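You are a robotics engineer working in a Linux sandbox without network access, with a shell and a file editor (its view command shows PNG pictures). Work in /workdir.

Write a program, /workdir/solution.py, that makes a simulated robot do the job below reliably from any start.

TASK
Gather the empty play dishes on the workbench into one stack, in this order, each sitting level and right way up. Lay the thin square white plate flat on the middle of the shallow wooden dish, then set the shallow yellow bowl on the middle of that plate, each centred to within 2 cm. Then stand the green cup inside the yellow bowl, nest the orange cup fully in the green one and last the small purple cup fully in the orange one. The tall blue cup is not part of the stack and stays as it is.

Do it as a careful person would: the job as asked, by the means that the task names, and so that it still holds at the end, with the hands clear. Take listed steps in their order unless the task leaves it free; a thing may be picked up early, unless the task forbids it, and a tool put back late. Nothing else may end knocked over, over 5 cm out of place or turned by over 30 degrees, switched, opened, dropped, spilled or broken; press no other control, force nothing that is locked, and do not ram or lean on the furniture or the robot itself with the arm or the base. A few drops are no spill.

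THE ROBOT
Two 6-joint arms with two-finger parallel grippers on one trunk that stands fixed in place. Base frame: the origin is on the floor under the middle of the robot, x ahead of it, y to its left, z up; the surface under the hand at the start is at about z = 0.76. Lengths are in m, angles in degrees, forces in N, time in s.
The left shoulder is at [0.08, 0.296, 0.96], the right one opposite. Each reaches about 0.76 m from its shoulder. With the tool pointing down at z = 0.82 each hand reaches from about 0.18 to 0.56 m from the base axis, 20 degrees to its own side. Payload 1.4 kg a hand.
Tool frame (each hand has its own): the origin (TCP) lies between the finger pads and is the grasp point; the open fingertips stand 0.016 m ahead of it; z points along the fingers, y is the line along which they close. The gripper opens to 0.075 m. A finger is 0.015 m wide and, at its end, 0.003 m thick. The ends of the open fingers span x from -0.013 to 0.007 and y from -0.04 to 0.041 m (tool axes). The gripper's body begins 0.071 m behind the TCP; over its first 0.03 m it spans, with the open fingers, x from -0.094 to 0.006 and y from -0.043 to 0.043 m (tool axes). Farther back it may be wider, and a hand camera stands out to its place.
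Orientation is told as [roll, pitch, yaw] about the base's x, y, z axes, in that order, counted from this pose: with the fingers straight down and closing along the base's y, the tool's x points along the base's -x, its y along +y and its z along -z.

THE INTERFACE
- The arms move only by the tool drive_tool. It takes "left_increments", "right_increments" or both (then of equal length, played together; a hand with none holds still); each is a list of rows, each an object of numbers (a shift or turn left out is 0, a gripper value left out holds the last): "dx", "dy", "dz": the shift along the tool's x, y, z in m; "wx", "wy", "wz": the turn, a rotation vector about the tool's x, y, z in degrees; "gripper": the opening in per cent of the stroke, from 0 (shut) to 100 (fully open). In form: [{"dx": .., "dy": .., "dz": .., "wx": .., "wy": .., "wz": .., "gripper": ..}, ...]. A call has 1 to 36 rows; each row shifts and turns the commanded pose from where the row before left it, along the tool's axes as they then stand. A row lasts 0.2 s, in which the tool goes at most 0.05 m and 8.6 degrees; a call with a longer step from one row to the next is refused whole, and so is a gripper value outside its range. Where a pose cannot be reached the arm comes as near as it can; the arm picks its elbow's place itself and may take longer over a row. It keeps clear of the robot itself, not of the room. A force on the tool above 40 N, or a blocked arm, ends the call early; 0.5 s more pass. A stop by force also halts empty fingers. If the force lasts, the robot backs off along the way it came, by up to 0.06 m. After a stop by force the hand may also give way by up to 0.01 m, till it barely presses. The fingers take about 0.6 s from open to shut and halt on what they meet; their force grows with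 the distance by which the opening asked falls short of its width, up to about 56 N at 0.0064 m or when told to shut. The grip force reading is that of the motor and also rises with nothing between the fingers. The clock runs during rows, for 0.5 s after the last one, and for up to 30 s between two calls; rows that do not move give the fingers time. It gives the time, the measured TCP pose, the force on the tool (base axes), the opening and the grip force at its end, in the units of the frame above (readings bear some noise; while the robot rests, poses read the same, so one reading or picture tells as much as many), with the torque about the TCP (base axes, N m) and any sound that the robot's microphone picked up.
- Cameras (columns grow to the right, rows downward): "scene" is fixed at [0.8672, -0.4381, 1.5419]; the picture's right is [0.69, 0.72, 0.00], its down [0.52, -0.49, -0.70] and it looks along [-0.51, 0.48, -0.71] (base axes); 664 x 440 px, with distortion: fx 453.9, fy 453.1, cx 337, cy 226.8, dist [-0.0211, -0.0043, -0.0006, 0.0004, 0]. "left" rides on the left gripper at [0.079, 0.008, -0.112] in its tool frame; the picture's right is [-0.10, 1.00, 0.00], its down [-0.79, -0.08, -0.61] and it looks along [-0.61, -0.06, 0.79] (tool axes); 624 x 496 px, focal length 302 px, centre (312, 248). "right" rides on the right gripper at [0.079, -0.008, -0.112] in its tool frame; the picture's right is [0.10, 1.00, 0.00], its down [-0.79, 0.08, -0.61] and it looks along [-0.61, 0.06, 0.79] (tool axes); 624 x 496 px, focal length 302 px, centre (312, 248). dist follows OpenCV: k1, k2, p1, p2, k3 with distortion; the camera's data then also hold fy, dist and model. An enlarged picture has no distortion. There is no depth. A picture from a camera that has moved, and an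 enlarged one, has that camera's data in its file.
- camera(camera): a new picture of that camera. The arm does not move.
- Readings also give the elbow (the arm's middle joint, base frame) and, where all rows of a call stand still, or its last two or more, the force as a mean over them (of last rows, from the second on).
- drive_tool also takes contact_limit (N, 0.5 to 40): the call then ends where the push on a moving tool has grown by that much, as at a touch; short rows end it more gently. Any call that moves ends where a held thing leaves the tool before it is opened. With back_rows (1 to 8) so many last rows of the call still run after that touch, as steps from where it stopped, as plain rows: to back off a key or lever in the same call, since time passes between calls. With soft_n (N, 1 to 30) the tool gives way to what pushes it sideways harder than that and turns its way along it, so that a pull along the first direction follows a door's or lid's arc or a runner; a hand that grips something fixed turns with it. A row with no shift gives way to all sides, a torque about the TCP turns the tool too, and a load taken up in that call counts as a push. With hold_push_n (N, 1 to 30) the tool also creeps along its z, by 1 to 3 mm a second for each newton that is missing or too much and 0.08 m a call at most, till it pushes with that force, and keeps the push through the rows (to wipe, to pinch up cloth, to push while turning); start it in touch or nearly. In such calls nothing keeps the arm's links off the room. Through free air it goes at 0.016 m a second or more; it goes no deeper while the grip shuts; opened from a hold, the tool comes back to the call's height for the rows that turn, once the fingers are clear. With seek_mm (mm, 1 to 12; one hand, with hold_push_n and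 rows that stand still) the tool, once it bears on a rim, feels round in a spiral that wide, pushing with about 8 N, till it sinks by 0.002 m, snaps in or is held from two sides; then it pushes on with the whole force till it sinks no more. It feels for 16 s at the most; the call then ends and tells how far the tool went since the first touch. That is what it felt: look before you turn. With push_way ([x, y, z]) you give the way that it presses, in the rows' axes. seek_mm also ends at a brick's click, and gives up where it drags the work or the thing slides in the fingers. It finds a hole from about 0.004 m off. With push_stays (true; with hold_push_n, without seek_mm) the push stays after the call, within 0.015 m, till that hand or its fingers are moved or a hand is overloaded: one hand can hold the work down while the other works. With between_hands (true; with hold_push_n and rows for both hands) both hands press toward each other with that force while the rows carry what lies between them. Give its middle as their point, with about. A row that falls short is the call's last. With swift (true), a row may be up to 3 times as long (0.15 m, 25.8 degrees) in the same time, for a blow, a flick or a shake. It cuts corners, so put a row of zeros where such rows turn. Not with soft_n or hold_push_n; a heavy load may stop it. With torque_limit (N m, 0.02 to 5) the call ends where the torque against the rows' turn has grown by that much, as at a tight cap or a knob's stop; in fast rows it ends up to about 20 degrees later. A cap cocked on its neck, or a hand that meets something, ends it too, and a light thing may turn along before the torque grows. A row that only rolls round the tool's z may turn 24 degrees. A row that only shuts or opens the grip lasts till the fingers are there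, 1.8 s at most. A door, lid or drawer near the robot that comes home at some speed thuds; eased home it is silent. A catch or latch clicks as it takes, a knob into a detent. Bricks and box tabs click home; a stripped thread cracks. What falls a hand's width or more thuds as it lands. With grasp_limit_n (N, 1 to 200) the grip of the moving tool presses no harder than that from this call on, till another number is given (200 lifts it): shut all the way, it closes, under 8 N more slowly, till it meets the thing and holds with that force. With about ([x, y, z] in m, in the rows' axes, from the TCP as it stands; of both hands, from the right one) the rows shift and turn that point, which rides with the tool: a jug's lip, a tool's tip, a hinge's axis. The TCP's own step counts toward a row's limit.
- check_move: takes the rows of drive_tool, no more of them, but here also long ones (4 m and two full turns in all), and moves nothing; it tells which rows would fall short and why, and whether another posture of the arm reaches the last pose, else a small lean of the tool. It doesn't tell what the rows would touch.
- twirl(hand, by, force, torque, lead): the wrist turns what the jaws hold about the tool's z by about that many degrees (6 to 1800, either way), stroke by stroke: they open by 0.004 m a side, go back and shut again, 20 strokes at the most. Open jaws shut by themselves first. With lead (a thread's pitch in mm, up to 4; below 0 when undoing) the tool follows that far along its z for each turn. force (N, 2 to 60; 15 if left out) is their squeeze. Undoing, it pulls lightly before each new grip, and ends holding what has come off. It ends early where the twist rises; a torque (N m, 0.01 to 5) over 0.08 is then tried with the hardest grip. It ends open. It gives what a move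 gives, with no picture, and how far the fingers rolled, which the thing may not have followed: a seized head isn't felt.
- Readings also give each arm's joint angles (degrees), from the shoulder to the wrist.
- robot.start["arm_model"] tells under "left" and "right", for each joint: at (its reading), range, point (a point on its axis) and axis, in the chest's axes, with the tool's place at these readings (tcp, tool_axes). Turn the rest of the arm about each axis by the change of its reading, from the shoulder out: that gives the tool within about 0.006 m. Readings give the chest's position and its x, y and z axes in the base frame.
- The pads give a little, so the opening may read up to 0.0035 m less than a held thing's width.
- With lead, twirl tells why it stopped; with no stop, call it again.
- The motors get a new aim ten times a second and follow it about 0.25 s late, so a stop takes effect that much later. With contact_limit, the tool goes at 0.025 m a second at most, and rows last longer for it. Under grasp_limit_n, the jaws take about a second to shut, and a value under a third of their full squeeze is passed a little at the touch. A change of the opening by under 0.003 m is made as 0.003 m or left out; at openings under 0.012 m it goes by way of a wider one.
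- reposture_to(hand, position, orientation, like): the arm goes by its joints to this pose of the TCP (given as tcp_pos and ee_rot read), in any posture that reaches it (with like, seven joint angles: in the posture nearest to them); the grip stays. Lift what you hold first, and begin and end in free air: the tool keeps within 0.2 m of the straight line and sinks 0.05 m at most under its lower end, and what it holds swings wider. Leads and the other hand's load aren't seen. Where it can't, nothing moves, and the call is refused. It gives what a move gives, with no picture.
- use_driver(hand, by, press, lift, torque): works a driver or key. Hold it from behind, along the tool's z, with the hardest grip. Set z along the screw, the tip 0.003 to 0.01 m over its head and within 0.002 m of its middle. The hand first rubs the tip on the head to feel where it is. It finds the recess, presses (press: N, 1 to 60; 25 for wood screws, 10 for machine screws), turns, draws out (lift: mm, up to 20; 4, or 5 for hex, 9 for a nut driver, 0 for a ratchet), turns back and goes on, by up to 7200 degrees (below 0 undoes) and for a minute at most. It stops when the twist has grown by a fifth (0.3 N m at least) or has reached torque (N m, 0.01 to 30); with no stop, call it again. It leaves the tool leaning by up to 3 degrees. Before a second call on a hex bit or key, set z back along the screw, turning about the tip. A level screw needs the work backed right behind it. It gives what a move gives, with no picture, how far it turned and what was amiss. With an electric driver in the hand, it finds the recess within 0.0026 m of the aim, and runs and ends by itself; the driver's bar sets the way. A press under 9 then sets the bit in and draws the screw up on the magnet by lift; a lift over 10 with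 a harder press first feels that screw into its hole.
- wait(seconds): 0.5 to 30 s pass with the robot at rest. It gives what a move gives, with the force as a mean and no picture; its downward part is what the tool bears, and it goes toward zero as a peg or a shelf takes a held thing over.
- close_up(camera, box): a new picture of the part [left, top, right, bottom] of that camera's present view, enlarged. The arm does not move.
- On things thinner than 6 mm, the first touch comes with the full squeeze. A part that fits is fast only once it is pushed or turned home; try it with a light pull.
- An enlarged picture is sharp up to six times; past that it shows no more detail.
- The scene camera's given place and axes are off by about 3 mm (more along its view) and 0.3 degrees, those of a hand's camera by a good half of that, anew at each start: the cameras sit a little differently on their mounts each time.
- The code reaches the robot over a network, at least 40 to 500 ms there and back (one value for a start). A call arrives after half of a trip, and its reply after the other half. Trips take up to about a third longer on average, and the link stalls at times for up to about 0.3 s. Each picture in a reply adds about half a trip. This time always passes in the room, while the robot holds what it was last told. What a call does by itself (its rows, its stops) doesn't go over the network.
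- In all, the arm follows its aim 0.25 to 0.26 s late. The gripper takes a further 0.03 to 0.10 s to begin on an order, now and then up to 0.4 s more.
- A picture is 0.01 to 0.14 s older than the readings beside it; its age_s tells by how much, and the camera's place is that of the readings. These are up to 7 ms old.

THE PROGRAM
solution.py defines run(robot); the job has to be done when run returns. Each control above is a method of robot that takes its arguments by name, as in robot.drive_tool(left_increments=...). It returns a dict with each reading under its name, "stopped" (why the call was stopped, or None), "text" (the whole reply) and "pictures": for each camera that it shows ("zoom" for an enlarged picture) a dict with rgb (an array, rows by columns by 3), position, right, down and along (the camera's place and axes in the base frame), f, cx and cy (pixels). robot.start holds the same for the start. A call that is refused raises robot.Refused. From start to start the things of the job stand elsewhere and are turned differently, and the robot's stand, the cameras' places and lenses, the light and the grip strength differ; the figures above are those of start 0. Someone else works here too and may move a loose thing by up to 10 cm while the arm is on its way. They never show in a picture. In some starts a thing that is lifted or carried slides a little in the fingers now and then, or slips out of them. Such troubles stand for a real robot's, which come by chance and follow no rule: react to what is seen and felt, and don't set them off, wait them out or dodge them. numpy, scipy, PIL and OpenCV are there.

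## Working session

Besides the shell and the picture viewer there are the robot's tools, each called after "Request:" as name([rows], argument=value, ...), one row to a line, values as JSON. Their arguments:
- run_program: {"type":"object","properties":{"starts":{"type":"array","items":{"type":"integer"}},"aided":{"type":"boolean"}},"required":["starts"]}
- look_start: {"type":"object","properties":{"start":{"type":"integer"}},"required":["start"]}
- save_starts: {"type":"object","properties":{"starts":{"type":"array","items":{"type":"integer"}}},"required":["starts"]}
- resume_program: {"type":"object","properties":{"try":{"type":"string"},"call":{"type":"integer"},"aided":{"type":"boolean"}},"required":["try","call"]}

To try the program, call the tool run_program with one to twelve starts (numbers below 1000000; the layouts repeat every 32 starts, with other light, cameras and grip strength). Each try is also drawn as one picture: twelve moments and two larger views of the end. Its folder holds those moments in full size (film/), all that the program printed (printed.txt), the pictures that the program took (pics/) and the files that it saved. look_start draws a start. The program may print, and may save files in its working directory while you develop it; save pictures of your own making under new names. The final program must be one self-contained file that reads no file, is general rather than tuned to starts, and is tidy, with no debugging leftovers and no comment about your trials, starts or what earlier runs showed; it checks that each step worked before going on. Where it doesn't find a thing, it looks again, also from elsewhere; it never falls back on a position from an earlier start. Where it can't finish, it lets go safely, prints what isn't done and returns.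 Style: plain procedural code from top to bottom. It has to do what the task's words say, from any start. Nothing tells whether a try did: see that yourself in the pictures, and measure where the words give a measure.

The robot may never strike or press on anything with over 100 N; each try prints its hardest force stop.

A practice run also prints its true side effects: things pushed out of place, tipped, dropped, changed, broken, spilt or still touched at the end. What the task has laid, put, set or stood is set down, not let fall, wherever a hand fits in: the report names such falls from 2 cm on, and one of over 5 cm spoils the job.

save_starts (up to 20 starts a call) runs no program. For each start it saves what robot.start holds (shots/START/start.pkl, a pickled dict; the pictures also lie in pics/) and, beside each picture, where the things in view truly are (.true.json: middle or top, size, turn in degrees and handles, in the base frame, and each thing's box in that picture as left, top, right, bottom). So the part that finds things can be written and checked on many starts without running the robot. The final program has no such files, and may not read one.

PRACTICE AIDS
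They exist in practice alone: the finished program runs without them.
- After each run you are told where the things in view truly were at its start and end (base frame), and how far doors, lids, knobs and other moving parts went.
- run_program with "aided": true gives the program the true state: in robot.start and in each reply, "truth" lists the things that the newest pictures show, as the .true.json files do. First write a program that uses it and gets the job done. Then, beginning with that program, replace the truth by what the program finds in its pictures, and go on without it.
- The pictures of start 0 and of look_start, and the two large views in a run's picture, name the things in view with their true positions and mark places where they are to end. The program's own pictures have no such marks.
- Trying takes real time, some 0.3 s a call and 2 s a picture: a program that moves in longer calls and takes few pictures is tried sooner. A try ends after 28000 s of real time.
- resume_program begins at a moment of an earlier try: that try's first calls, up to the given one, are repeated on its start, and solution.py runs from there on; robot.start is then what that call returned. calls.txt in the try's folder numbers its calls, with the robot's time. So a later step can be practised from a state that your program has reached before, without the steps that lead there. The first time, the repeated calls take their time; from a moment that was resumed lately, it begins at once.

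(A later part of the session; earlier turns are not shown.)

```bash
cd /workdir/dev; cat p5_steps.py | head -330
```

```text
# ---------------------------------------------------------------- the plate

def holding(job, hand):
    return job.now[hand + "_opening"] > 0.0007


def take_hold(job, hand, kind, pose):
    """Note that a hand now holds a piece, with this pose in the tool's frame."""
    if not holding(job, hand):
        raise Trouble(f"the fingers missed the {kind}")
    job.held = SimpleNamespace(kind=kind, hand=hand, pose=pose, measured=False, looks=[],
                               taken=tool(job, hand), error=job.error[hand], source=job.things.pop(kind))


def scoop(side, slant, pitch):
    """Two tool poses in the plate's frame: with the lower of the open fingers under a corner, and
    clamped on that corner.  The camera's side of the hand is towards the plate's +x."""
    sideways = np.array([0.0, -side, 0.0])
    ahead = np.cos(slant) * np.array([1.0, 0, 0]) + np.sin(slant) * sideways
    flat = np.stack([np.cross(side * UP, ahead), side * UP, ahead], 1)
    corner = -unit(np.array([1.0, 0, 0]) + sideways)
    pitched = turn(pitch * np.cross(UP, ahead)) @ flat
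    under = 0.044 * corner - 0.012 * UP + pitched @ [-0.001, side * STROKE / 2, -TIP]
    clamped = 0.0425 * corner + PLATE_THICK / 2 * UP + flat @ [-0.001, 0, -TIP]
    return (under, pitched), (clamped, flat)


def before_corner(plate, under, back, up=0.0):
    """The scooping pose, drawn back and raised."""
    pose = compose(plate, under)
    return shifted(pose, up * UP - back * unit(pose[1][:, 2] * [1, 1, 0]))


def lay_poses(seat, quarter, slope, hold):
    """Tool poses for laying the plate on a seat: its far edge stands; the loosened fingers follow it
    a little; its near edge sinks on the open lower finger (two poses); that finger is drawn out; the
    hand is clear."""
    # Resting on one finger, the plate slides and slews as it sinks; it starts short and askew by that much.
    side = np.sign(inverse(hold)[0][1])
    flat = seat[1] @ turn((quarter * np.pi / 2 + 0.26 * side * slope) * UP)
    R = flat @ turn([0, slope, 0])
    ahead = flat[:, 0]
    edge = seat[0] + flat @ [PLATE_HALF - 0.008 - 0.021 * slope, -0.0045 * side * slope, 0]
    stood = compose((edge - PLATE_HALF * R[:, 0], R), inverse(hold))
    deeper = shifted(stood, 0.006 * ahead - 0.003 * UP)
    opened = shifted(deeper, -LAY_OPENING / 2 * R[:, 2])
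    start = placed(opened, np.array([0.001, 0, TIP]))[2] - edge[2]
    sunk = []
    for drop in np.array([0.5, 1]) * (start - 0.016):
        height = 2 * PLATE_HALF * np.sin(slope) + opened[0][2] - stood[0][2] - drop
        run = np.sqrt(4 * PLATE_HALF ** 2 - height ** 2) - 2 * PLATE_HALF * np.cos(slope)
        sunk.append(shifted(deeper, (LAY_OPENING / 2 * np.sin(slope) + 0.003 - run) * ahead - drop * UP))
    drawn = shifted(sunk[1], -0.03 * ahead + 0.002 * UP)
    return stood, deeper, *sunk, drawn, shifted(drawn, -0.005 * ahead + 0.05 * UP)


def plan_lay(job, hand, hold, seat):
    """The easiest way to lay the plate that the scene camera can watch: cost, quarter turn and slope."""
    plans = []
    for quarter in range(4):
        for slope in np.radians([40, 47, 54, 61]):
            poses = lay_poses(seat, quarter, slope, hold)
            way = tuple(map(np.array, zip(*poses)))
            cost = 2 * effort(job, hand, way, LAY_OPENING, ("dish", "plate"), fixed=True).mean()
            plate = compose(poses[0], hold)
            blocked = screened(job, hand, poses[0], placed(plate, corners("plate")[:4] * [0.9, 0.9, 1]))
            facing = unit(job.eye - plate[0]) @ plate[1][:, 2]
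            cost += 0.6 * blocked ** 2 + 6 * np.clip(1 - facing / 0.5, 0, 1.2) ** 2
            plans.append((cost + 4 * (slope - np.radians(47)) ** 2, quarter, slope))
    return min(plans)


def plan_scoop(job):
    """The easiest way to take the plate: cost, hand, quarter turn of the plate's frame, and the scoop."""
    plans = []
    p, R = job.things["plate"]
    for hand in SHOULDERS:
        for side in (1, -1):
            for slant in np.radians([30, 45, 60]):
                later = plan_lay(job, hand, inverse(scoop(side, slant, 0)[1]), seat_of(job, "plate"))[0]
                for pitch in np.radians([6, 10, 14, 17]):
                    under, clamped = scoop(side, slant, pitch)
                    for quarter in range(4):
                        plate = p, R @ turn(quarter * np.pi / 2 * UP)
                        poses = before_corner(plate, under, 0.05, 0.09), before_corner(plate, under, 0.0)
                        cost = sum(effort(job, hand, pose, STROKE, ("plate", "blue")) for pose in poses)
                        cost += later + 16 * pitch ** 2 + 10 * (pitch > 0.25) + 8 * (slant - np.pi / 4) ** 2
                        plans.append((cost, hand, quarter, (under, clamped)))
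    return min(plans, key=lambda plan: plan[0])


def take_plate(job):
    cost, hand, quarter, (under, clamped) = plan_scoop(job)
    if cost >= 300:
        raise Trouble("no hand can both take and lay the plate")
    job.things["plate"] = compose(job.things["plate"], upright(0, 0, 0, quarter * np.pi / 2))
    make_room(job, hand)
    travel(job, hand, before_corner(job.things["plate"], under, 0.05, 0.09), STROKE)
    sight(job, hand, "plate", wide=True)
    plate = job.things["plate"]
    job.refuge = hand, before_corner(plate, under, 0.05)
    for back in (0.05, 0.03):
        reach(job, hand, before_corner(plate, under, back), within=0.004)
        sight(job, hand, "plate", wide=False)
    reach(job, hand, before_corner(plate, under, 0.014), 0.005, within=0.004)
    reach(job, hand, before_corner(plate, under, 0.0), 0.005, within=0.0025)
    sight(job, hand, "plate", wide=False)
    grip(job, hand, 0.068, 0.06, 0.052, 0.044, 0.036, 0.028, 0.02, 0.012, 0.0, 0.0)
    take_hold(job, hand, "plate", inverse(clamped))
    job.refuge = None
    drive(job, hand, [shifted(tool(job, hand), 0.035 * UP)], 0.008)


def return_plate(job):
    """Lay the held plate back on the blue cup, a little short, so that the lower finger opens past the rim."""
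    held, hand = job.held, job.held.hand
    job.error[hand] = held.error
    back = -unit(held.taken[1][:, 2] * [1, 1, 0])
    pose = shifted(held.taken, 0.012 * back)
    rim = placed(held.source, ROUND["blue"][0] * ring(16))
    pose = shifted(pose, placed(inverse(compose(pose, held.pose)), rim)[:, 2].max() * UP)
    travel(job, hand, shifted(pose, 0.04 * UP))
    reach(job, hand, pose, 0.005, within=0.003)
    job.things["plate"], job.held = shifted(held.source, 0.012 * back), None
    job.refuge = hand, shifted(pose, 0.05 * back)
    grip(job, hand, 0.0, force=12)
    grip(job, hand, *np.linspace(0.008, STROKE, 9))
    drive(job, hand, [job.refuge[1]], 0.006)
    job.refuge = None


def watch_plate(job, rise):
    """Measure the held plate and the dish in one enlarged scene picture."""
    hand, hold = job.held.hand, job.held.pose
    expected = compose(tool(job, hand), hold)
    view = scene_view(job, (expected[0] + job.things["dish"][0]) / 2)
    others = occluders(job, "plate")
    starts = search_across(view, [("plate", expected)], others, 0.035, 1)
    pose, agree, seen = best_fit(view, "plate", expected, (0.008, rise, 3, 6), others, starts)
    if not convincing("plate", agree, seen):
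        raise Trouble("the plate is not seen in the fingers")
    correct(job, hand, compose(pose, inverse(hold)))
    pose, agree, seen = fit_level(job, view, "dish")
    if seen > 0.4 and (agree < 0.35 or np.linalg.norm(pose[0] - job.things["dish"][0]) > 0.006):
        raise Trouble("the dish is not where it was")


def let_plate_down(job, poses):
    hand = job.held.hand
    _, deeper, midway, lowered, drawn, away = poses
    for force in (12, 2):
        grip(job, hand, 0.0, force=force)
    job.held = None
    grip(job, hand, 0.008, 0.014, force=2)
    job.refuge = hand, away
    drive(job, hand, [deeper], 0.004)
    grip(job, hand, 0.022, 0.03, 0.04, LAY_OPENING)
    drive(job, hand, [midway, shifted(lowered, 0.003 * UP)], 0.004)
    reach(job, hand, lowered, 0.004, within=0.003)
    drive(job, hand, [drawn], 0.004)
    drive(job, hand, [away], 0.015)
    job.refuge = None


def lay_plate(job):
    hand, seat = job.held.hand, seat_of(job, "plate")
    cost, quarter, slope = plan_lay(job, hand, job.held.pose, seat)
    if cost >= 300:
        return_plate(job)
        raise Trouble("the dish is out of reach with that grasp")
    poses = lay_poses(seat, quarter, slope, job.held.pose)
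    stood = poses[0]
    travel(job, hand, shifted(stood, 0.04 * UP))
    job.refuge = hand, tool(job, hand)
    watch_plate(job, 0.003)
    reach(job, hand, shifted(stood, 0.016 * UP), within=0.002)
    watch_plate(job, 0.002)
    reach(job, hand, shifted(stood, 0.007 * UP), 0.005, within=0.002)
    touch_down(job, hand)
    lowest = placed(compose(tool(job, hand), job.held.pose), corners("plate"))[:, 2].min()
    correct(job, hand, shifted(tool(job, hand), (SEATS["plate"] - 0.002 - lowest) * UP))
    drive(job, hand, [shifted(stood, 0.008 * UP)], 0.005)
    watch_plate(job, 0.001)
    reach(job, hand, shifted(stood, 0.005 * UP), 0.005, within=0.002)
    drive(job, hand, [shifted(stood, -0.002 * UP)], 0.003)
    job.things["plate"] = seat
    let_plate_down(job, poses)


def plate_extent(job):
    """How far the plate's corners reach towards the sides of the dish."""
    return abs(placed(compose(inverse(job.things["dish"]), job.things["plate"]), corners("plate"))[:, :2]).max()


def centre_plate(job):
    """Press on the plate with the shut fingertips and draw it to the middle of the dish."""
    plans = []
    for hand in SHOULDERS:
        for pitch in np.radians([0, 15, 30]):
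            R = turn([0, -pitch, 0]) @ DOWN
            poses = all_round(job.things["plate"], (PLATE_THICK * UP - TIP * R[:, 2], R))
            costs = take_effort(job, hand, poses, ("dish", "plate")) + 4 * pitch ** 2
            plans.append((costs.min(), hand, (poses[0][costs.argmin()], poses[1][costs.argmin()])))
    cost, hand, pose = min(plans, key=lambda plan: plan[0])
    if cost >= 400:
        raise Trouble("no hand can reach the plate")
    make_room(job, hand)
    travel(job, hand, looking_pose(pose), 0.0)
    job.refuge = hand, shifted(pose, 0.05 * UP)
    sight(job, hand, "plate", wide=True)
    reach(job, hand, shifted(pose, 0.012 * UP), within=0.003)
    touch_down(job, hand)
    way = (seat_of(job, "plate")[0] - job.things["plate"][0]) * [1, 1, 0]
    drive(job, hand, [shifted(tool(job, hand), way + 0.003 * unit(way) - 0.007 * UP)], 0.003)
    drive(job, hand, [shifted(tool(job, hand), 0.04 * UP)], 0.008)
    job.refuge = None


# ---------------------------------------------------------------- the bowl and the cups

def pinch(kind, side, pitch):
    """The tool's pose in a vessel's frame with one finger on each face of its wall."""
    rim, _, height = ROUND[kind]
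    flare = np.radians(20 if kind == "bowl" else 4)
    depth = 0.012 if kind in NESTED else 0.018
    wall = np.array([np.sin(flare), 0, np.cos(flare)])
    y = side * np.array([np.cos(flare), 0, -np.sin(flare)])
    along = np.cross(wall, y)
    z = -wall * np.cos(pitch) - along * np.sin(pitch)
    ahead = TIP * np.cos(pitch) + max(0.007 * np.sin(pitch), -0.005 * np.sin(pitch))
    p = np.array([rim - 0.002, 0, height]) + 0.003 * along - (depth - ahead) * wall
    return p, np.stack([np.cross(y, z), y, z], 1)


def all_round(pose, grasp):
    """The tool's poses for a grasp taken at every angle round a vessel."""
    turns = pose[1] @ turn(np.radians(np.arange(0, 360, 8))[:, None] * UP)
    return pose[0] + turns @ grasp[0], turns @ grasp[1]


def looking_pose(pose):
    return shifted(pose, -0.075 * pose[1][..., 2])


def take_effort(job, hand, poses, ignore):
    stages = (poses, shifted(poses, 0.05 * UP), looking_pose(poses))
    return sum(effort(job, hand, stage, PINCH_OPENING, ignore) for stage in stages) / 2


def put_effort(job, hand, kind, poses):
    stages = (shifted(poses, 0.005 * UP), shifted(poses, entry_height(kind) * UP))
    ignore = ORDER[:ORDER.index(kind) + 1]
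    return sum(effort(job, hand, stage, PINCH_OPENING, ignore) for stage in stages) * 0.75


def top_of(kind):
    return SEATS[kind] + corners(kind)[:, 2].max()


def entry_height(kind):
    """How far over its seat a vessel is clear of the stack under it."""
    top = max(top_of(lower) for lower in ORDER[:ORDER.index(kind)])
    return top - SEATS[kind] + (0.022 if kind == "bowl" else 0.014)


def support_of(kind):
    return ORDER[ORDER.index(kind) - 1]


def seat_of(job, kind):
    """A piece's pose when it sits in the middle of the one under it."""
    support = support_of(kind)
    return compose(job.things[support], upright(0, 0, SEATS[kind] - SEATS[support]))


def plan_pinch(job, kind, source, target):
    """The easiest way to move a vessel from one pose to another: cost, hand and the tool's pose."""
    plans = []
    ignore = ORDER if on_dish(job, source) else [kind]
    for hand in SHOULDERS:
        for side in (1, -1):
            for pitch in np.radians([-12, 0, 10, 20, 28, 36, 44, 52]):
                grasp = pinch(kind, side, pitch)
                poses = all_round(source, grasp)
                taking = take_effort(job, hand, poses, ignore)
                putting = put_effort(job, hand, kind, all_round(target, grasp))
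                i = taking.argmin()
                cost = taking[i] + min(putting.min(), 2 * RELAY) + 4 * pitch ** 2
                plans.append((cost, hand, (poses[0][i], poses[1][i])))
    return min(plans, key=lambda plan: plan[0])


def pinch_vessel(job, kind, force=200):
    cost, hand, pose = plan_pinch(job, kind, job.things[kind], seat_of(job, kind))
    if cost >= 400:
        raise Trouble(f"no hand can take the {kind}")
    make_room(job, hand)
    travel(job, hand, looking_pose(pose), PINCH_OPENING)
    job.refuge = hand, shifted(pose, 0.04 * UP)
    sight(job, hand, kind, wide=True)
    reach(job, hand, shifted(pose, 0.028 * UP), 0.015, within=0.003)
    sight(job, hand, kind, wide=False)
    reach(job, hand, pose, within=0.002)
    sight(job, hand, kind, wide=False)
    reach(job, hand, pose)
    grip(job, hand, 0.02, 0.012, 0.0, 0.0, force=force)
    take_hold(job, hand, kind, compose(inverse(tool(job, hand)), job.things[kind]))


def take_vessel(job, kind):
    """Pinch a vessel and lift it.  A nested cup that pulls the one under it along is left where it is."""
    pinch_vessel(job, kind)
    held, hand = job.held, job.held.hand
    drive(job, hand, [shifted(held.taken, 0.025 * UP)], 0.008)
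    if kind in NESTED and on_dish(job, held.source):
        try:
            sight(job, hand, support_of(kind), wide=False)
        except Trouble:
            drive(job, hand, [held.taken], 0.005)
            let_go(job, held.source)
            raise
    job.refuge = None
    check_hold(job, hand_view(job, hand))


def over(job, seat, facing, height):
    """The tool's pose, turned about like facing, that has the held vessel this high over a seat.
    It is held level, so that it comes down on the high side of a seat that leans."""
```

```bash
cd /workdir/dev; cat p5_steps.py | tail -n +331; cat hook.py
```

```text
    p, R = job.held.pose
    facing = levelling(facing @ R[:, 2]) @ facing
    lean = seat[1][:, 2] * [1, 1, 0] * min(height + 0.015, 0.055)
    return seat[0] + lean + height * UP - facing @ p, facing


def look_past_load(job, hover, height):
    """A tool pose near one that hovers this high over the stack, with a free view of the stack's top."""
    held, support = job.held, support_of(job.held.kind)
    back = hover[1][:, 2] / hover[1][2, 2] * [1, 1, 0]
    across = unit(hover[1][:, 1] * [1, 1, 0])
    rim = placed(job.things[support], np.split(corners(support), 2)[0])
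    looks = []
    for aside in (0.085, -0.085, 0.06, -0.06):
        for up in (0.0, 0.03, 0.06):
            pose = shifted(hover, (height + up / 2) * back + aside * across + up * UP)
            load = compose(pose, held.pose)
            others = [(kind, at) for kind, at in job.things.items() if kind != support] + [(held.kind, load)]
            cost = effort(job, held.hand, pose, 0.0) + 8 * np.linalg.norm(pose[0] - tool(job, held.hand)[0])
            cost += 6 * hidden({"pos": placed(pose, CAMERA)}, rim, others).mean() ** 2 - 60 * abs(aside) + 25 * up
            gap = gaps(job, placed(load, corners(held.kind)), 0.0, ["dish"] + stacked(job))
            cost += 20 * np.clip(1 - gap / 0.03, 0, 1)
            looks.append((cost + 2 * sum(np.linalg.norm(pose[0] - p) < 0.02 for p in held.looks), pose))
    pose = min(looks, key=lambda look: look[0])[1]
    held.looks.append(pose[0])
    return pose


def plan_put(job, seat):
    """The tool's rotation that holds the vessel in the hand on a seat with the least effort."""
    poses = all_round(seat, inverse(job.held.pose))
    costs = put_effort(job, job.held.hand, job.held.kind, poses)
    if costs.min() >= 400:
        raise Trouble("the stack is out of reach")
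    return poses[1][costs.argmin()]


def strained(job):
    """Whether stacking the held vessel is a strain, and another grasp would do better."""
    kind, hand = job.held.kind, job.held.hand
    seat = seat_of(job, kind)
    cost = put_effort(job, hand, kind, all_round(seat, inverse(job.held.pose))).min()
    return cost > RELAY * (1 + len(job.tried[kind]) // 2) and cost > plan_pinch(job, kind, MIDDLE, seat)[0] + 1


def set_down(job):
    """Feel for the height at which the held vessel stands.  The soft wrist slips aside as it bears,
    so the hand rises again and comes down lightly to that height."""
    hand = job.held.hand
    p, R = tool(job, hand)
    touch_down(job, hand)
    standing = np.r_[p[:2], tool(job, hand)[0][2]], R
    drive(job, hand, [shifted(standing, 0.009 * UP)], 0.004)
    reach(job, hand, shifted(standing, 0.006 * UP), 0.003, within=0.002)
    drive(job, hand, [standing], 0.003)


def ease_into_bowl(job, seat, facing):
    """Bring the held green cup level and to just short of the bowl's wall; pressed into it, it would wedge askew."""
    for height in (0.004, 0.001):
        sight(job, job.held.hand, "bowl", wide=False)
        reach(job, job.held.hand, over(job, seat, facing, height), 0.003, within=0.0012)


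def enter_cup(job, seat, facing):
    """Take the held cup's foot past the rim under it in short steps, each aimed anew."""
    kind, hand = job.held.kind, job.held.hand
    for depth in (0.0, 0.004, 0.009):
        goal = over(job, seat, facing, top_of(support_of(kind)) - SEATS[kind] - depth)
        drive(job, hand, [goal], 0.003)
    if tool(job, hand)[0][2] - goal[0][2] > 0.006:
        raise Trouble(f"the {kind} is caught on the rim")
    sight(job, hand, support_of(kind), wide=False)


def sink_into_cup(job, seat, facing):
    """Lower the held cup until the finger tips are just over the rim under them, and let go.  The outer
    finger has no room between the two walls, and lifting again might pull the other cup along."""
    kind, hand = job.held.kind, job.held.hand
    tips = placed(over(job, seat, facing, 0), np.array([[0.007, 0, TIP], [-0.005, 0, TIP]]))
    lowest = top_of(support_of(kind)) - SEATS[kind] + 0.003 - ((tips - seat[0]) @ seat[1][:, 2]).min()
    goal = over(job, seat, facing, lowest)
    try:
        for height in (0.015, 0.005):
            drive(job, hand, [over(job, seat, facing, lowest + height)], 0.004)
        for _ in range(4):
            if not -0.0015 < tool(job, hand)[0][2] - goal[0][2] < 0.0025:
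                drive(job, hand, [goal], 0.003)
    finally:
        let_go(job, seat)


def stack_vessel(job):
    """Put the held vessel on the stack, or set it aside for a better grasp."""
    kind, hand = job.held.kind, job.held.hand
    support, seat, entry = support_of(kind), seat_of(job, kind), entry_height(kind)
    if strained(job):
        return set_aside(job)
    facing = plan_put(job, seat)
    travel(job, hand, look_past_load(job, over(job, seat, facing, entry + 0.005), min(entry + 0.02, 0.06)))
    sight(job, hand, "green" if kind in NESTED else support, wide=True)
    if strained(job):
        return set_aside(job)
    if leeway(job, hand, over(job, seat, facing, entry)).min() < 0.15:
        facing = plan_put(job, seat)
    travel(job, hand, over(job, seat, facing, entry))
    job.refuge = hand, tool(job, hand)
    sight(job, hand, support, wide=False)
    reach(job, hand, over(job, seat, facing, entry - 0.006))
    sight(job, hand, support, wide=False)
    reach(job, hand, over(job, seat, facing, 0.009 if kind == "green" else entry - 0.012), within=0.002)
    if kind in NESTED:
        enter_cup(job, seat, facing)
        return sink_into_cup(job, seat, facing)
    if kind == "green":
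        ease_into_bowl(job, seat, facing)
    else:
        set_down(job)
    return let_go(job, seat)


def swivelled(job, pose, rim):
    """The green cup's pose when its foot rests in the bowl and the middle of its rim is at this place."""
    axis = unit(rim - placed(seat_of(job, "green"), SWIVEL * UP))
    return rim - ROUND["green"][2] * axis, levelling(pose[1][:, 2], axis) @ pose[1]


def straighten_cups(job):
    """Pinch the walls of the cups in the bowl together and set them level, without taking them out.
    The bowl slides along with them, to the middle of the plate."""
    middle = seat_of(job, "bowl")[0], job.things["bowl"][1]
    seat = shifted(middle, (SEATS["green"] - SEATS["bowl"]) * UP)
    pinch_vessel(job, "green", force=25)
    held, hand = job.held, job.held.hand
    try:
        sight(job, hand, "bowl", wide=False)
        cup = compose(tool(job, hand), held.pose)
        held.pose = compose(inverse(tool(job, hand)), swivelled(job, cup, placed(cup, ROUND["green"][2] * UP)))
        # The pinch moves the bowl, so a shift that shows sideways is no error of the hand.
        correct(job, hand, shifted(tool(job, hand), (held.taken[0] - tool(job, hand)[0]) * [1, 1, 0]))
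        reach(job, hand, over(job, seat, held.taken[1], 0.004), 0.003, within=0.002)
        job.things["bowl"] = middle
        ease_into_bowl(job, seat, held.taken[1])
    finally:
        let_go(job, seat_of(job, "green"))


def let_go(job, place):
    """Ease the squeeze, or the wall would spring from the fingers.  Then open them at once, so that
    the vessel has no time to swing in them, and lift the hand."""
    hand = job.held.hand
    job.things[job.held.kind] = place
    job.held = None
    grip(job, hand, 0.0, force=12)
    grip(job, hand, PINCH_OPENING)
    drive(job, hand, [shifted(tool(job, hand), 0.04 * UP)], 0.01)
    job.refuge = None


def bare_spots(job):
    """Places on the bench that show nothing but wood, those that both hands reach best first."""
    view = scene_view(job)
    wood = colour_mask(view, "dish")
    spots = [upright(x, y, BENCH) for x in np.arange(0.3, 0.5, 0.03) for y in np.arange(-0.4, 0.41, 0.04)]
    disc = np.vstack([radius * ring(16) for radius in (0.02, 0.045, 0.07)])
    taken = np.array([pose[0] for pose in job.things.values()] + [np.zeros(3)])
    spots = [spot for spot in spots if np.linalg.norm((taken - spot[0])[:, :2], axis=1).min() > 0.13
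             and sample(wood, project(view, (spot[0] + disc)[None])).mean() > 0.9]
    return sorted(spots, key=lambda spot: np.linalg.norm(spot[0] - MIDDLE[0]))


def set_aside(job):
    """Set what a hand holds down: the plate where it was, a vessel on a bare part of the bench."""
    kind, hand = job.held.kind, job.held.hand
    if kind == "plate":
        return return_plate(job)
    spots, plans = bare_spots(job), []
    if job.held.source[0][2] == BENCH:
        spots.append(upright(*job.held.source[0]))
    for spot in spots:
        around = all_round(spot, inverse(job.held.pose))
        costs = effort(job, hand, around, PINCH_OPENING)
        plans.append((costs.min(), spot, (around[0][costs.argmin()], around[1][costs.argmin()])))
        if costs.min() < 3:
            break
    cost, spot, pose = min(plans, key=lambda plan: plan[0], default=(1000, None, None))
    if cost >= 400:
        raise Trouble(f"there is no room to set the {kind} down")
    travel(job, hand, shifted(pose, 0.03 * UP))
    reach(job, hand, shifted(pose, 0.014 * UP), within=0.004)
    set_down(job)
    return let_go(job, spot)


def on_dish(job, pose):
    return np.linalg.norm(pose[0][:2] - job.things["dish"][0][:2]) < 0.05


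# ---------------------------------------------------------------- DEV HOOK
import pickle as _pk, os as _os, sys as _sys, traceback as _tb
np.set_printoptions(precision=1, suppress=True, linewidth=200)
_N = {'art tile':'plate','coin dish':'dish','bubble trough':'bowl','big nesting cup':'green','middle nesting cup':'orange','small nesting cup':'purple','plastic cup':'blue'}
_S = SimpleNamespace(job=None, n=0, log=[], calls=0, T={}, sum=[])
_print = print
def print(*a, **k):
    t = ' '.join(map(str, a))
    if t.startswith(('Trying', 'Could', 'Trace', 'The ', 'Not ', 'SUM')): _S.sum.append(f"{_S.job.now['clock']:.0f}s v{_S.n} " + t[-400:])
    with open('log.txt', 'a') as f: f.write(t + '\n')
_drive = drive
def drive(job, hand, poses, step, opening=None):
    _S.goal = poses[-1]
    _drive(job, hand, poses, step, opening)
_fit, _begin, _send, _run, _correct, _make_view = fit, begin, send, run, correct, make_view
def begin(robot):
    _S.job = _begin(robot); return _S.job
def make_view(picture, gain):
    v = _make_view(picture, gain); _S.n += 1; v['n'] = _S.n; v['gain'] = gain
    for t in _S.job.now.get('truth', []):
        if t['name'] in _N: _S.T[_N[t['name']]] = t
    cv2.imwrite(f'v{_S.n:03d}.jpg', picture['rgb'][..., ::-1], [cv2.IMWRITE_JPEG_QUALITY, 97])
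    v['pic'] = {k: x for k, x in picture.items() if k != 'rgb'}
    return v
def fit(view, kind, prior, spread, others=(), start=None):
    r = _fit(view, kind, prior, spread, others, start)
    (p, R), a, s = r
    f = _sys._getframe(1)
    while f.f_code.co_name in ('<genexpr>', '<listcomp>', 'best_fit'): f = f.f_back
    by = f.f_code.co_name
    line = f"  v{view['n']:03d} {by[:10]:10s} {kind:6s} a {a:.2f} s {s:.2f} dp {(p - prior[0]) * 1000} dr {np.degrees(rotvec_of(R @ prior[1].T))}"
    if kind in _S.T:
        t = _S.T[kind]; c = p + R[:, 2] * corners(kind)[:, 2].max() / 2
        line += f" | true {np.array(t['centre']) * 1000} tilt {t['tilt']} err {(c - t['centre']) * 1000}"
    print(line)
    _S.log.append(dict(n=view['n'], kind=kind, prior=prior, spread=spread, others=list(others), start=start, result=r, pic=view['pic'], gain=view['gain'],
                       pos=view['pos'], axes=view['axes'], free=np.packbits(view['free'] > 0.5), T=dict(_S.T), by=by))
    return r
def correct(job, hand, pose):
    _correct(job, hand, pose); print(f"     error {hand} {job.error[hand][0] * 1000} {np.degrees(rotvec_of(job.error[hand][1]))}")
def send(job, hand, rows, **options):
    try: _send(job, hand, rows, **options)
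    finally:
        n = job.now; f = _sys._getframe(1); name = "send"
        while f.f_code.co_name in ('drive', 'reach', 'travel', 'grip', 'touch_down', 'release', 'let_go'): name = f.f_code.co_name; f = f.f_back
        print(f"{n['clock']:6.1f} {f.f_code.co_name}:{name} {hand[0]} rows {len(rows)} at {tool(job, hand)[0] * 1000} miss {(tool(job, hand)[0] - _S.goal[0]) * 1000} F {np.array(n[hand + '_contact_force'])} open {n[hand + '_opening'] * 1000:.1f} gf {n[hand + '_gripper_force']} q {np.round(joints_for(hand, *read_pose(job, hand))).astype(int)}",
              n['text'][:200].replace('\n', ' ') if n['stopped'] or 'reach' in n['text'] else '')
def run(robot):
    try: _run(robot)
    except Exception: print(_tb.format_exc())
    _print(*_S.sum, sep='\n')
    _pk.dump(_S.log, open('fits.pkl', 'wb'))
def DBG2(job):
    line = []
    for k in stacked(job):
        if support_of(k) not in job.things: continue
        p, R = compose(inverse(seat_of(job, k)), job.things[k]); t = _S.T.get(k)
        d = f"{np.hypot(*(np.array(t['centre']) - _S.T[support_of(k)]['centre'])[:2]) * 1000:.0f}" if t else ''
        line.append(f"{k[:2]} {np.hypot(*p[:2]) * 1000:.0f}/{d}mm {tilt_of(job.things[k][1]):.1f}/{t['tilt'] if t else ''}d" + (f" z{p[2]*1000:.0f}" if k in NESTED else ''))
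    if line: print('SEAT', ' | '.join(line))
def DBG3(job, trouble):
    if 'stopped' in str(trouble):
        job.now.update(job.robot.wait(seconds=1)); scene_view(job); hand_view(job, job.active)
```

```bash
cd /workdir/dev; cat p2_vision.py; cat lq.sh; cat t41.py; cat ed.py
```

```text
# ---------------------------------------------------------------- pictures

def colour_gain(picture, otherwise):
    """Gains of the colour channels that give the bench's wood its usual colour."""
    image = cv2.blur(picture["rgb"].astype(np.float32) / 255, (5, 5))
    wood = (abs(cv2.cvtColor(image, cv2.COLOR_RGB2HSV) - [31, 0.54, 0.58]) < [8, 0.16, 0.33]).all(2)
    if wood.mean() < 0.08:
        return otherwise
    return WOOD / np.median(image[wood] / image[wood][:, :1], 0)


def make_view(picture, gain):
    """A picture as a colour-balanced pinhole view."""
    rgb, f = picture["rgb"], picture["f"]
    if "dist" in picture:
        lens = np.array([[f, 0, picture["cx"]], [0, picture.get("fy", f), picture["cy"]], [0, 0, 1]])
        ideal = np.array([[f, 0, picture["cx"]], [0, f, picture["cy"]], [0, 0, 1]])
        rgb = cv2.undistort(rgb, lens, np.array(picture["dist"], float), None, ideal)
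    image = cv2.GaussianBlur((rgb * gain / 255).astype(np.float32), (0, 0), 0.8)
    axes = np.array([picture["right"], picture["down"], picture["along"]], float)
    return {"pos": np.array(picture["position"], float), "axes": Rotation.from_matrix(axes).as_matrix(),
            "f": f, "centre": np.array([picture["cx"], picture["cy"]]) - 0.5, "image": image,
            "hsv": cv2.cvtColor(image, cv2.COLOR_RGB2HSV), "free": np.ones(image.shape[:2], np.float32)}


def project(view, points):
    local = (points - view["pos"]) @ view["axes"].T
    return view["centre"] + view["f"] * local[..., :2] / np.maximum(local[..., 2:], 0.01)


def sample(image, pixels):
    """Interpolated image values at an array of pixels; zero outside the picture."""
    grid = pixels.reshape(-1, pixels.shape[-2], 2).astype(np.float32)
    values = cv2.remap(image, grid[..., 0], grid[..., 1], cv2.INTER_LINEAR)
    return values.reshape(pixels.shape[:-1] + image.shape[2:])


def colour_mask(view, kind):
    hue, saturation, value = cv2.split(view["hsv"])
    if kind == "plate":
        pale = saturation < np.clip(0.7 - 0.55 * value, 0.33, 0.44)
        mask = pale & (value > 0.2) & ((saturation < 0.15) | (hue < 90))
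    else:
        low, high, least = HUES[kind]
        off = abs((hue - (low + high) / 2 + 180) % 360 - 180)
        mask = (off < (high - low) / 2) & (saturation > least) & (value > 0.03)
    if kind == "orange":
        # Where glare fills the red channel, orange turns paler and towards yellow.
        mask |= (value > 0.95) & (hue < 33) & (saturation > 0.57)
    if kind == "purple":
        # Where purple mirrors the wood, it turns to a dull pink.
        mask |= ((hue > 325) | (hue < 5)) & (saturation > 0.2) & (saturation < 0.5)
    if kind == "box":
        # In glare the teal box turns greenish, but then it is bright.
        mask &= (colour_mask(view, "green") == 0) & ((hue > 145) | (value > 0.48))
    return mask.astype(np.float32)


def median_colour(view, points):
    return np.median(sample(view["image"], project(view, points[None]))[0], 0)


def face_mask(view, pose):
    """What has the very colour that the middle of the plate's face shows."""
    colour = median_colour(view, placed(pose, np.vstack([0.01 * ring(8), 0.02 * ring(16)])))
    return (abs(view["image"] - colour).max(2) < 0.1 * colour.max()).astype(np.float32)


def hidden(view, points, others):
    """Which points lie behind one of the other pieces, given as (kind, pose), or deep in the
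    bowl, whose glow changes their colour."""
    result = np.zeros(len(points), bool)
    for kind, (p, R) in others:
        start, ray = (points - p) @ R, (view["pos"] - points) @ R
        if kind == "plate":
            t = (PLATE_THICK / 2 - start[:, 2]) / (ray[:, 2] + 1e-9)
            hit = start + t[:, None] * ray
            result |= (t > 0.005) & (t < 1) & (abs(hit[:, :2]).max(1) < PLATE_HALF + 0.003)
        elif kind in ROUND:
            rim, foot, height = ROUND[kind]
            flare = (rim - foot) / height
            radius = foot + 0.0005 + flare * start[:, 2]
            a = (ray[:, :2] ** 2).sum(1) - (flare * ray[:, 2]) ** 2 + 1e-12
            b = (start[:, :2] * ray[:, :2]).sum(1) - radius * flare * ray[:, 2]
            square = b * b - a * ((start[:, :2] ** 2).sum(1) - radius ** 2)
            for sign in (1, -1):
                t = (-b + sign * np.sqrt(np.maximum(square, 0))) / a
                z = start[:, 2] + t * ray[:, 2]
                result |= (square > 0) & (t > 0) & (t < 1) & (z > -0.001) & (z < height + 0.001)
            floor = start - start[:, 2:] / (ray[:, 2:] + 1e-9) * ray
            result |= (start[:, 2] < -0.003) & (ray[:, 2] > 0) & (np.hypot(*floor[:, :2].T) < foot)
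            if kind == "bowl":
                result |= (abs(start[:, 2] - 0.016) < 0.014) & (np.hypot(*start[:, :2].T) < radius + 0.003)
    return result


def outline(view, kind, pose, others, top_only=False):
    """Visible sample points on a piece's edges, with their outward directions in the picture,
    the width in pixels of the bright rim band (zero on the silhouette) and their weights."""
    local = corners(kind)
    n = len(local) // 2
    points = placed(pose, local[:n] if top_only else local)
    hull = cv2.convexHull(project(view, points).astype(np.float32), returnPoints=False)[:, 0]
    pairs = [] if kind == "dish" else list(zip(hull, np.roll(hull, -1)))
    edges = [(points[a], points[b], 0.0, 1.0 if kind == "plate" or max(a, b) < n else 0.4) for a, b in pairs]
    if kind != "plate" and (view["pos"] - points[0]) @ pose[1][:, 2] > 0.01:
        band = 0.0035 if kind == "dish" else WALL
        middle = points if kind == "dish" else placed(pose, local - WALL / 2 * np.vstack([ring(n), ring(n)]))
        edges += [(middle[a], middle[(a + 1) % n], band, 1.0) for a in range(n)
                  if (a, (a + 1) % n) not in pairs and ((a + 1) % n, a) not in pairs]
    rows = []
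    for a, b, band, weight in edges:
        along = np.diff(project(view, np.array([a, b])), axis=0)[0]
        count = int(np.clip(np.linalg.norm(along) / 4, 1, 60))
        normal = unit(np.array([along[1], -along[0]]))
        across = band * unit(np.cross(b - a, pose[1][:, 2]))
        width = abs((project(view, a + across) - project(view, a)) @ normal)
        traits = [*normal, max(width, 1.5) if band else 0, weight, weight / (1 + count / 10)]
        rows += [[*(a + t * (b - a)), *traits] for t in (np.arange(count) + 0.5) / count]
    rows = np.array(rows)
    seen = sample(view["free"], project(view, rows[None, :, :3]))[0] > 0.99
    rows = rows[seen & ~hidden(view, rows[:, :3], others)]
    return rows[:, :3], rows[:, 3:5], rows[:, 5], rows[:, 6:].T, len(rows) / len(seen)


def find_edges(view, mask, pixels, normals, widths, reach, by_colour, faintest):
    """How far along its normal each sample's edge lies, and whether one was found."""
    steps = np.arange(-reach, reach + 0.01, 0.5)

    def profile(image, shift):
        offsets = steps[None, :] + np.reshape(shift, (-1, 1))
        return sample(image, pixels[:, None] + offsets[..., None] * normals[:, None])

    image = view["image"]
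    inside = sum(profile(mask, -k) for k in (1.5, 3, 4.5)) / 3
    outside = sum(profile(mask, k) for k in (1.5, 3, 4.5)) / 3
    if by_colour:
        score = inside - outside - 0.3
    else:
        before, after = profile(image, -0.9), profile(image, 0.9)
        brightness = np.linalg.norm(after + before, axis=2).mean(1, keepdims=True)
        change = np.linalg.norm(after - before, axis=2) / (brightness + 0.1)
        belongs = np.maximum(inside, profile(mask, -8))
        score = 4 * np.sqrt(change) * (belongs > 0.3) * (1 - 0.5 * outside) - 0.4
    light = np.log(image.sum(2) + 0.08)
    side = widths / 2 + 1.2
    crest = (profile(light, -widths / 5) + profile(light, widths / 5)) / 2
    falls = np.array([crest - profile(light, -side), crest - profile(light, side)])
    ridge = np.sqrt(np.maximum(falls, 0)).sum(0) * (profile(mask, 0) + inside + outside > 0.5) - faintest
    score = np.where(widths[:, None] > 0, ridge, score)
    score = cv2.GaussianBlur(score, (5, 1), 1.0, borderType=cv2.BORDER_REPLICATE)
    best = np.argmax(score * (1 - 0.4 * (steps / reach) ** 2), 1)
    rows, at = np.arange(len(pixels)), np.clip(best, 1, len(steps) - 2)
    left, peak, right = score[rows, at - 1], score[rows, at], score[rows, at + 1]
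    shift = np.clip((right - left) / np.maximum(2 * (2 * peak - left - right), 1e-6), -1, 1)
    return steps[at] + 0.5 * shift, (peak > 0) & (best == at)


def refine(view, mask, kind, pose, prior, spread, others, stages, top_only=False):
    """Fit a pose to the picture's edges.  spread holds the six deviations (base axes) expected
    from the prior pose.  Returns the pose, the share of edge points that agree and the share seen."""
    p, R = pose
    agree = seen = 0.0
    # The dish's rim has to stand out from the grain of the bench.
    faintest = 0.65 if kind == "dish" else 0.22
    for reach, by_colour in stages:
        points, normals, widths, (weights, trust), seen = outline(view, kind, (p, R), others, top_only)
        if len(points) < 10:
            return (p, R), 0.0, seen
        offsets, found = find_edges(view, mask, project(view, points), normals, widths, reach, by_colour, faintest)
        local = (points - view["pos"]) @ view["axes"].T
        depth = local[:, 2:]
        slope = (np.c_[normals, -(normals * local[:, :2]).sum(1) / depth[:, 0]] * view["f"] / depth) @ view["axes"]
        jacobian = np.c_[slope, np.cross(points - p, slope)]
        drift = np.r_[p - prior[0], rotvec_of(R @ prior[1].T)]
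        step = np.zeros(6)
        for scale in (1, 0.5, 0.3, 0.25, 0.25):
            w = found * trust / (1 + ((offsets - jacobian @ step) / max(0.6, scale * reach)) ** 2)
            normal = jacobian.T @ (jacobian * w[:, None]) + np.diag(spread ** -2.0)
            step = np.linalg.solve(normal, jacobian.T @ (w * offsets) - drift / spread ** 2)
        p, R = p + step[:3], turn(step[3:]) @ R
        misfit = (offsets - jacobian @ step) / max(1.2, 0.0007 * view["f"] / depth.mean())
        agree = np.average(found / (1 + misfit ** 4), weights=weights)
    return (p, R), agree, seen


def agreement(result):
    return result[1]


def fit(view, kind, prior, spread, others=(), start=None):
    """The pose of a piece near the prior (or near start), with the two shares of refine."""
    shift, rise, lean, spin = spread
    spread = np.array([shift, shift, rise, *np.radians([lean, lean, spin])])
    start, mask = start or prior, colour_mask(view, kind)
    if kind == "dish":
        view = dict(view, free=view["free"] * (colour_mask(view, "box") + colour_mask(view, "green") == 0))
    size = view["f"] / np.linalg.norm(start[0] - view["pos"])
    reach = float(np.clip(round(0.007 * size), 4, 22))
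    coarse = [(reach, True), (reach, True), (max(4, reach // 2), True), (max(4, reach // 3), True)]
    fine = [(max(3, reach // 3), False), (3, False), (3, False), (2.5, False)]
    pose = refine(view, mask, kind, start, prior, spread, others, coarse)[0]
    results = [refine(view, mask, kind, start, prior, spread, others, fine[:1] + fine)] if kind in ROUND else []
    for phase in np.arange(3) * 2 * np.pi / 3 / SIDES[kind] if kind in ROUND else [0.0]:
        spun = turn(phase * UP)
        results.append(refine(view, mask, kind, (pose[0], pose[1] @ spun), (prior[0], prior[1] @ spun),
                              spread, others, fine))
    from_above = unit(view["pos"] - pose[0]) @ pose[1][:, 2] > 0.35
    if kind == "plate" and from_above and rise < 0.005:
        results.append(refine(view, mask, kind, pose, prior, spread, others, fine, top_only=True))
    elif kind == "plate" and from_above:
        face = mask * face_mask(view, pose)
        pose = refine(view, face, kind, start, prior, spread, others, coarse, top_only=True)[0]
        results.append(refine(view, face, kind, pose, prior, spread, others, fine))
    return max(results, key=agreement)


def best_fit(view, kind, prior, spread, others, starts):
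    return max((fit(view, kind, prior, spread, others, start) for start in [prior] + starts), key=agreement)


def best_of(scores, poses, count, apart=0.03):
    """The best few poses that lie well apart."""
    picks = []
    places = np.array([pose[0] for pose in poses])
    scores = np.array(scores, float)
    while len(picks) < count and scores.max() > 0:
        i = scores.argmax()
        picks.append((poses[i], scores[i]))
        scores[np.linalg.norm(places - places[i], axis=1) < apart] = 0
    return picks


def search_colour(view, kind, z, area, rotations, count):
    """Places at height z within area (x, x, y, y) where a piece's silhouette matches its colour."""
    mask = colour_mask(view, kind) * view["free"]
    local = corners(kind)
    x, y = np.meshgrid(np.arange(area[0], area[1], 0.004), np.arange(area[2], area[3], 0.004))
    grid = np.stack([x, y, z + 0 * x], -1)
    filled = sample(cv2.blur(mask, (9, 9)), project(view, grid + rotations[0] @ local.mean(0)))
    grid = grid[filled > 0.15][:30000]
    if not len(grid):
        return []
    scores = []
    for R in rotations:
        pixels = project(view, grid[:, None] + local @ R.T)
        centre = pixels.mean(1, keepdims=True)
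        if kind == "plate":
            rim = np.concatenate([pixels[:, :4] * t + np.roll(pixels[:, :4], 1, 1) * (1 - t)
                                  for t in (0, 0.25, 0.5, 0.75)], 1)
        else:
            rim = np.take_along_axis(pixels, np.argmax(pixels @ ring(14)[:, :2].T, 1)[..., None], 1)
        rings = ((0.4, 0.3), (0.7, 0.35), (0.88, 0.35), (1.15, -0.5), (1.35, -0.5))
        scores.append(sum(w * sample(mask, centre + k * (rim - centre)).mean(1) for k, w in rings))
    poses = [(p, rotations[i]) for p, i in zip(grid, np.argmax(scores, 0))]
    return best_of(np.max(scores, 0), poses, count)


def search_across(view, group, others, reach, count):
    """Poses for the first of a group of pieces, (kind, pose), that shift the group's outlines onto
    their colours: as if the pieces had been shifted, and as if the camera had been turned."""
    p, R = group[0][1]
    distance = np.linalg.norm(p - view["pos"])
    ray = (p - view["pos"]) / distance
    across = unit(np.cross(ray, view["axes"][1]))
    a, b = np.meshgrid(*[np.arange(-reach, reach, 0.002)] * 2)
    shifts = a.reshape(-1, 1) * across + b.reshape(-1, 1) * np.cross(ray, across)
    turns = turn(np.cross(ray, shifts) / distance)
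    scores = np.zeros(len(shifts))
    for kind, pose in group:
        points, normals, widths, _, _ = outline(view, kind, pose, [other for other in others if other[0] != kind])
        if (widths == 0).any():
            mask = cv2.blur(colour_mask(view, kind), (3, 3))
            pixels = project(view, view["pos"] + np.einsum("kij,nj->kni", turns, points[widths == 0] - view["pos"]))
            step = 0.003 * view["f"] / distance * normals[widths == 0]
            contrast = (sample(mask, pixels - step) - sample(mask, pixels + step)) * sample(view["free"], pixels)
            scores += contrast.sum(1) / (len(points) + 30)
    picks = best_of(scores, list(zip(p + shifts, turns @ R)), count, 0.008)
    return [pose for pose, _ in picks] + [(pose[0], R) for pose, _ in picks[:1]]


def search_dish(view, area, count):
    """Places on the bench where four bright ridges on wood form the dish's square."""
    cell = 0.002
    x, y = np.meshgrid(np.arange(area[0] - 0.1, area[1] + 0.1, cell), np.arange(area[2] - 0.1, area[3] + 0.1, cell))
    pixels = project(view, np.stack([x, y, BENCH + DISH_HEIGHT + 0 * x], -1))
    light = np.log(sample(cv2.GaussianBlur(view["image"].sum(2), (0, 0), 0.5), pixels) + 0.08)
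    light = cv2.GaussianBlur(light, (0, 0), 0.8)
    wood = cv2.erode(sample(colour_mask(view, "dish") * view["free"], pixels), np.ones((3, 3)))
    xx, xy, yy = (cv2.Sobel(light, cv2.CV_32F, i, 2 - i) / 4 for i in (2, 1, 0))
    yaws = np.radians(np.arange(0, 90, 3))
    scores = []
    for yaw in yaws:
        sides = []
        for k in range(4):
            c, s = np.cos(yaw + k * np.pi / 2), np.sin(yaw + k * np.pi / 2)
            ridge = np.clip(-(c * c * xx + 2 * c * s * xy + s * s * yy) / 0.025, -0.2, 1) * wood
            total = np.zeros_like(ridge)
            for t in np.linspace(-0.045, 0.045, 12):
                dx, dy = round((DISH_RIM * c - t * s) / cell), round((DISH_RIM * s + t * c) / cell)
                total += np.roll(ridge, (-dy, -dx), (0, 1))
            sides.append(total / 12)
        scores.append(np.sort(sides, 0)[:3].mean(0))
    score, yaw = np.max(scores, 0), yaws[np.argmax(scores, 0)]
    keep = (score > 0.1) & (score == cv2.dilate(score, np.ones((5, 5))))
    keep &= (x > area[0]) & (x < area[1]) & (y > area[2]) & (y < area[3])
    poses = [upright(a, b, BENCH, c) for a, b, c in zip(x[keep], y[keep], yaw[keep])]
    return best_of(score[keep], poses, count) if poses else []


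def search(view, kind, z, area, count=1):
    """Candidate poses, with scores, of a piece that stands level at height z."""
    if kind == "dish":
        return search_dish(view, area, count)
    yaws = np.radians(np.arange(0, 90, 10)) if kind == "plate" else [0.0]
    return search_colour(view, kind, z, area, [turn(yaw * UP) for yaw in yaws], count)


def find_box(view, near):
    """The teal box next to a place, as a block (pose, half sizes), or None."""
    mask = cv2.morphologyEx(colour_mask(view, "box"), cv2.MORPH_CLOSE, np.ones((7, 7)))
    x, y = np.meshgrid(near[0] + np.arange(-0.32, 0.32, 0.01), near[1] + np.arange(-0.32, 0.32, 0.01))
    top = sample(mask, project(view, np.stack([x, y, BENCH + BOX_HEIGHT + 0 * x], -1))) > 0.5
    count, labels = cv2.connectedComponents(cv2.morphologyEx(top.astype(np.uint8), cv2.MORPH_OPEN, np.ones((5, 5))))
    parts = [np.stack([x[labels == i], y[labels == i]], 1) for i in range(1, count)]
    parts = [part for part in parts if np.ptp(part, axis=0).max() < 0.32]
    if not parts:
        return None
    part = max(parts, key=lambda part: len(part) / np.linalg.norm(part.mean(0) - near[:2]) ** 2)
    middle, size, angle = cv2.minAreaRect(part.astype(np.float32))
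    return upright(*middle, BENCH, np.radians(angle)), np.r_[np.array(size) / 2 + 0.015, BOX_HEIGHT]
#!/bin/bash
/workdir/dev/lg.sh "$@" | awk '{k=$1 $2 $3; if (k!=p || $1 !~ /^v/) print; p=k}'
import sys,pickle,glob
for f in ('p1_head','p2_vision'): exec(open(f'/workdir/dev/{f}.py').read())
np.set_printoptions(precision=1,suppress=True,linewidth=200)
rows=[]
for run in sorted(sum([glob.glob('/workdir/runs/'+p+'*') for p in sys.argv[1:]],[])):
    try: log=pickle.load(open(run+'/fits.pkl','rb'))
    except Exception: continue
    idx=[i for i,e in enumerate(log) if e['by']=='watch_plate' and e['kind']=='plate']
    if not idx or 'plate' not in log[idx[-1]]['T']: continue
    n=log[idx[-1]]['n']; e=max([log[i] for i in idx if log[i]['n']==n],key=lambda e:e['result'][1])
    after=[x for x in log[idx[-1]:] if x['n']>n+1 and x['kind']=='plate']
    if not after: continue
    T=after[0]['T']; P,D=T['plate'],T['dish']
    R=e['result'][0][1]; ahead=unit(R[:,0]*[1,1,0]); slope=tilt_of(R)
    dy=np.radians(D['yaw']); k=np.round((np.arctan2(ahead[1],ahead[0])-dy)/(np.pi/2)); a=dy+k*np.pi/2
    startyaw=np.degrees(np.arctan2(ahead[1],ahead[0])-a); side=np.sign(startyaw)
    ax=np.array([np.cos(a),np.sin(a),0]); ay=np.cross(UP,ax)
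    d=(np.array(P['centre'])-D['centre'])*1000
    s=(np.array(e['T']['plate']['centre'])-e['T']['dish']['centre'])*1000
    yaw=((P['yaw']-D['yaw']+45)%90-45)
    rows.append((slope,abs(startyaw),s@ax,side*s@ay,d@ax,side*d@ay,side*yaw,P['tilt'],side))
    print(run[-12:],np.array(rows[-1]))
r=np.array(rows); print(r.mean(0),r.std(0))
def sub(f,a,b,n=1):
    s=open(f).read(); assert s.count(a)>=1,(f,a); open(f,'w').write(s.replace(a,b,n))
def func(f,name,new):
    """replace a whole top-level function"""
    import re
    s=open(f).read(); m=re.search(r'^def %s\(.*?(?=^\S|\Z)'%name,s[0:],re.S|re.M)
    a=s.index('def %s('%name); m=re.search(r'\n\n\n(?=\S)',s[a:]); b=a+m.start()+1 if m else len(s)
    open(f,'w').write(s[:a]+new.strip('\n')+'\n'+s[b:] if new else s[:a]+s[b+2:])
```

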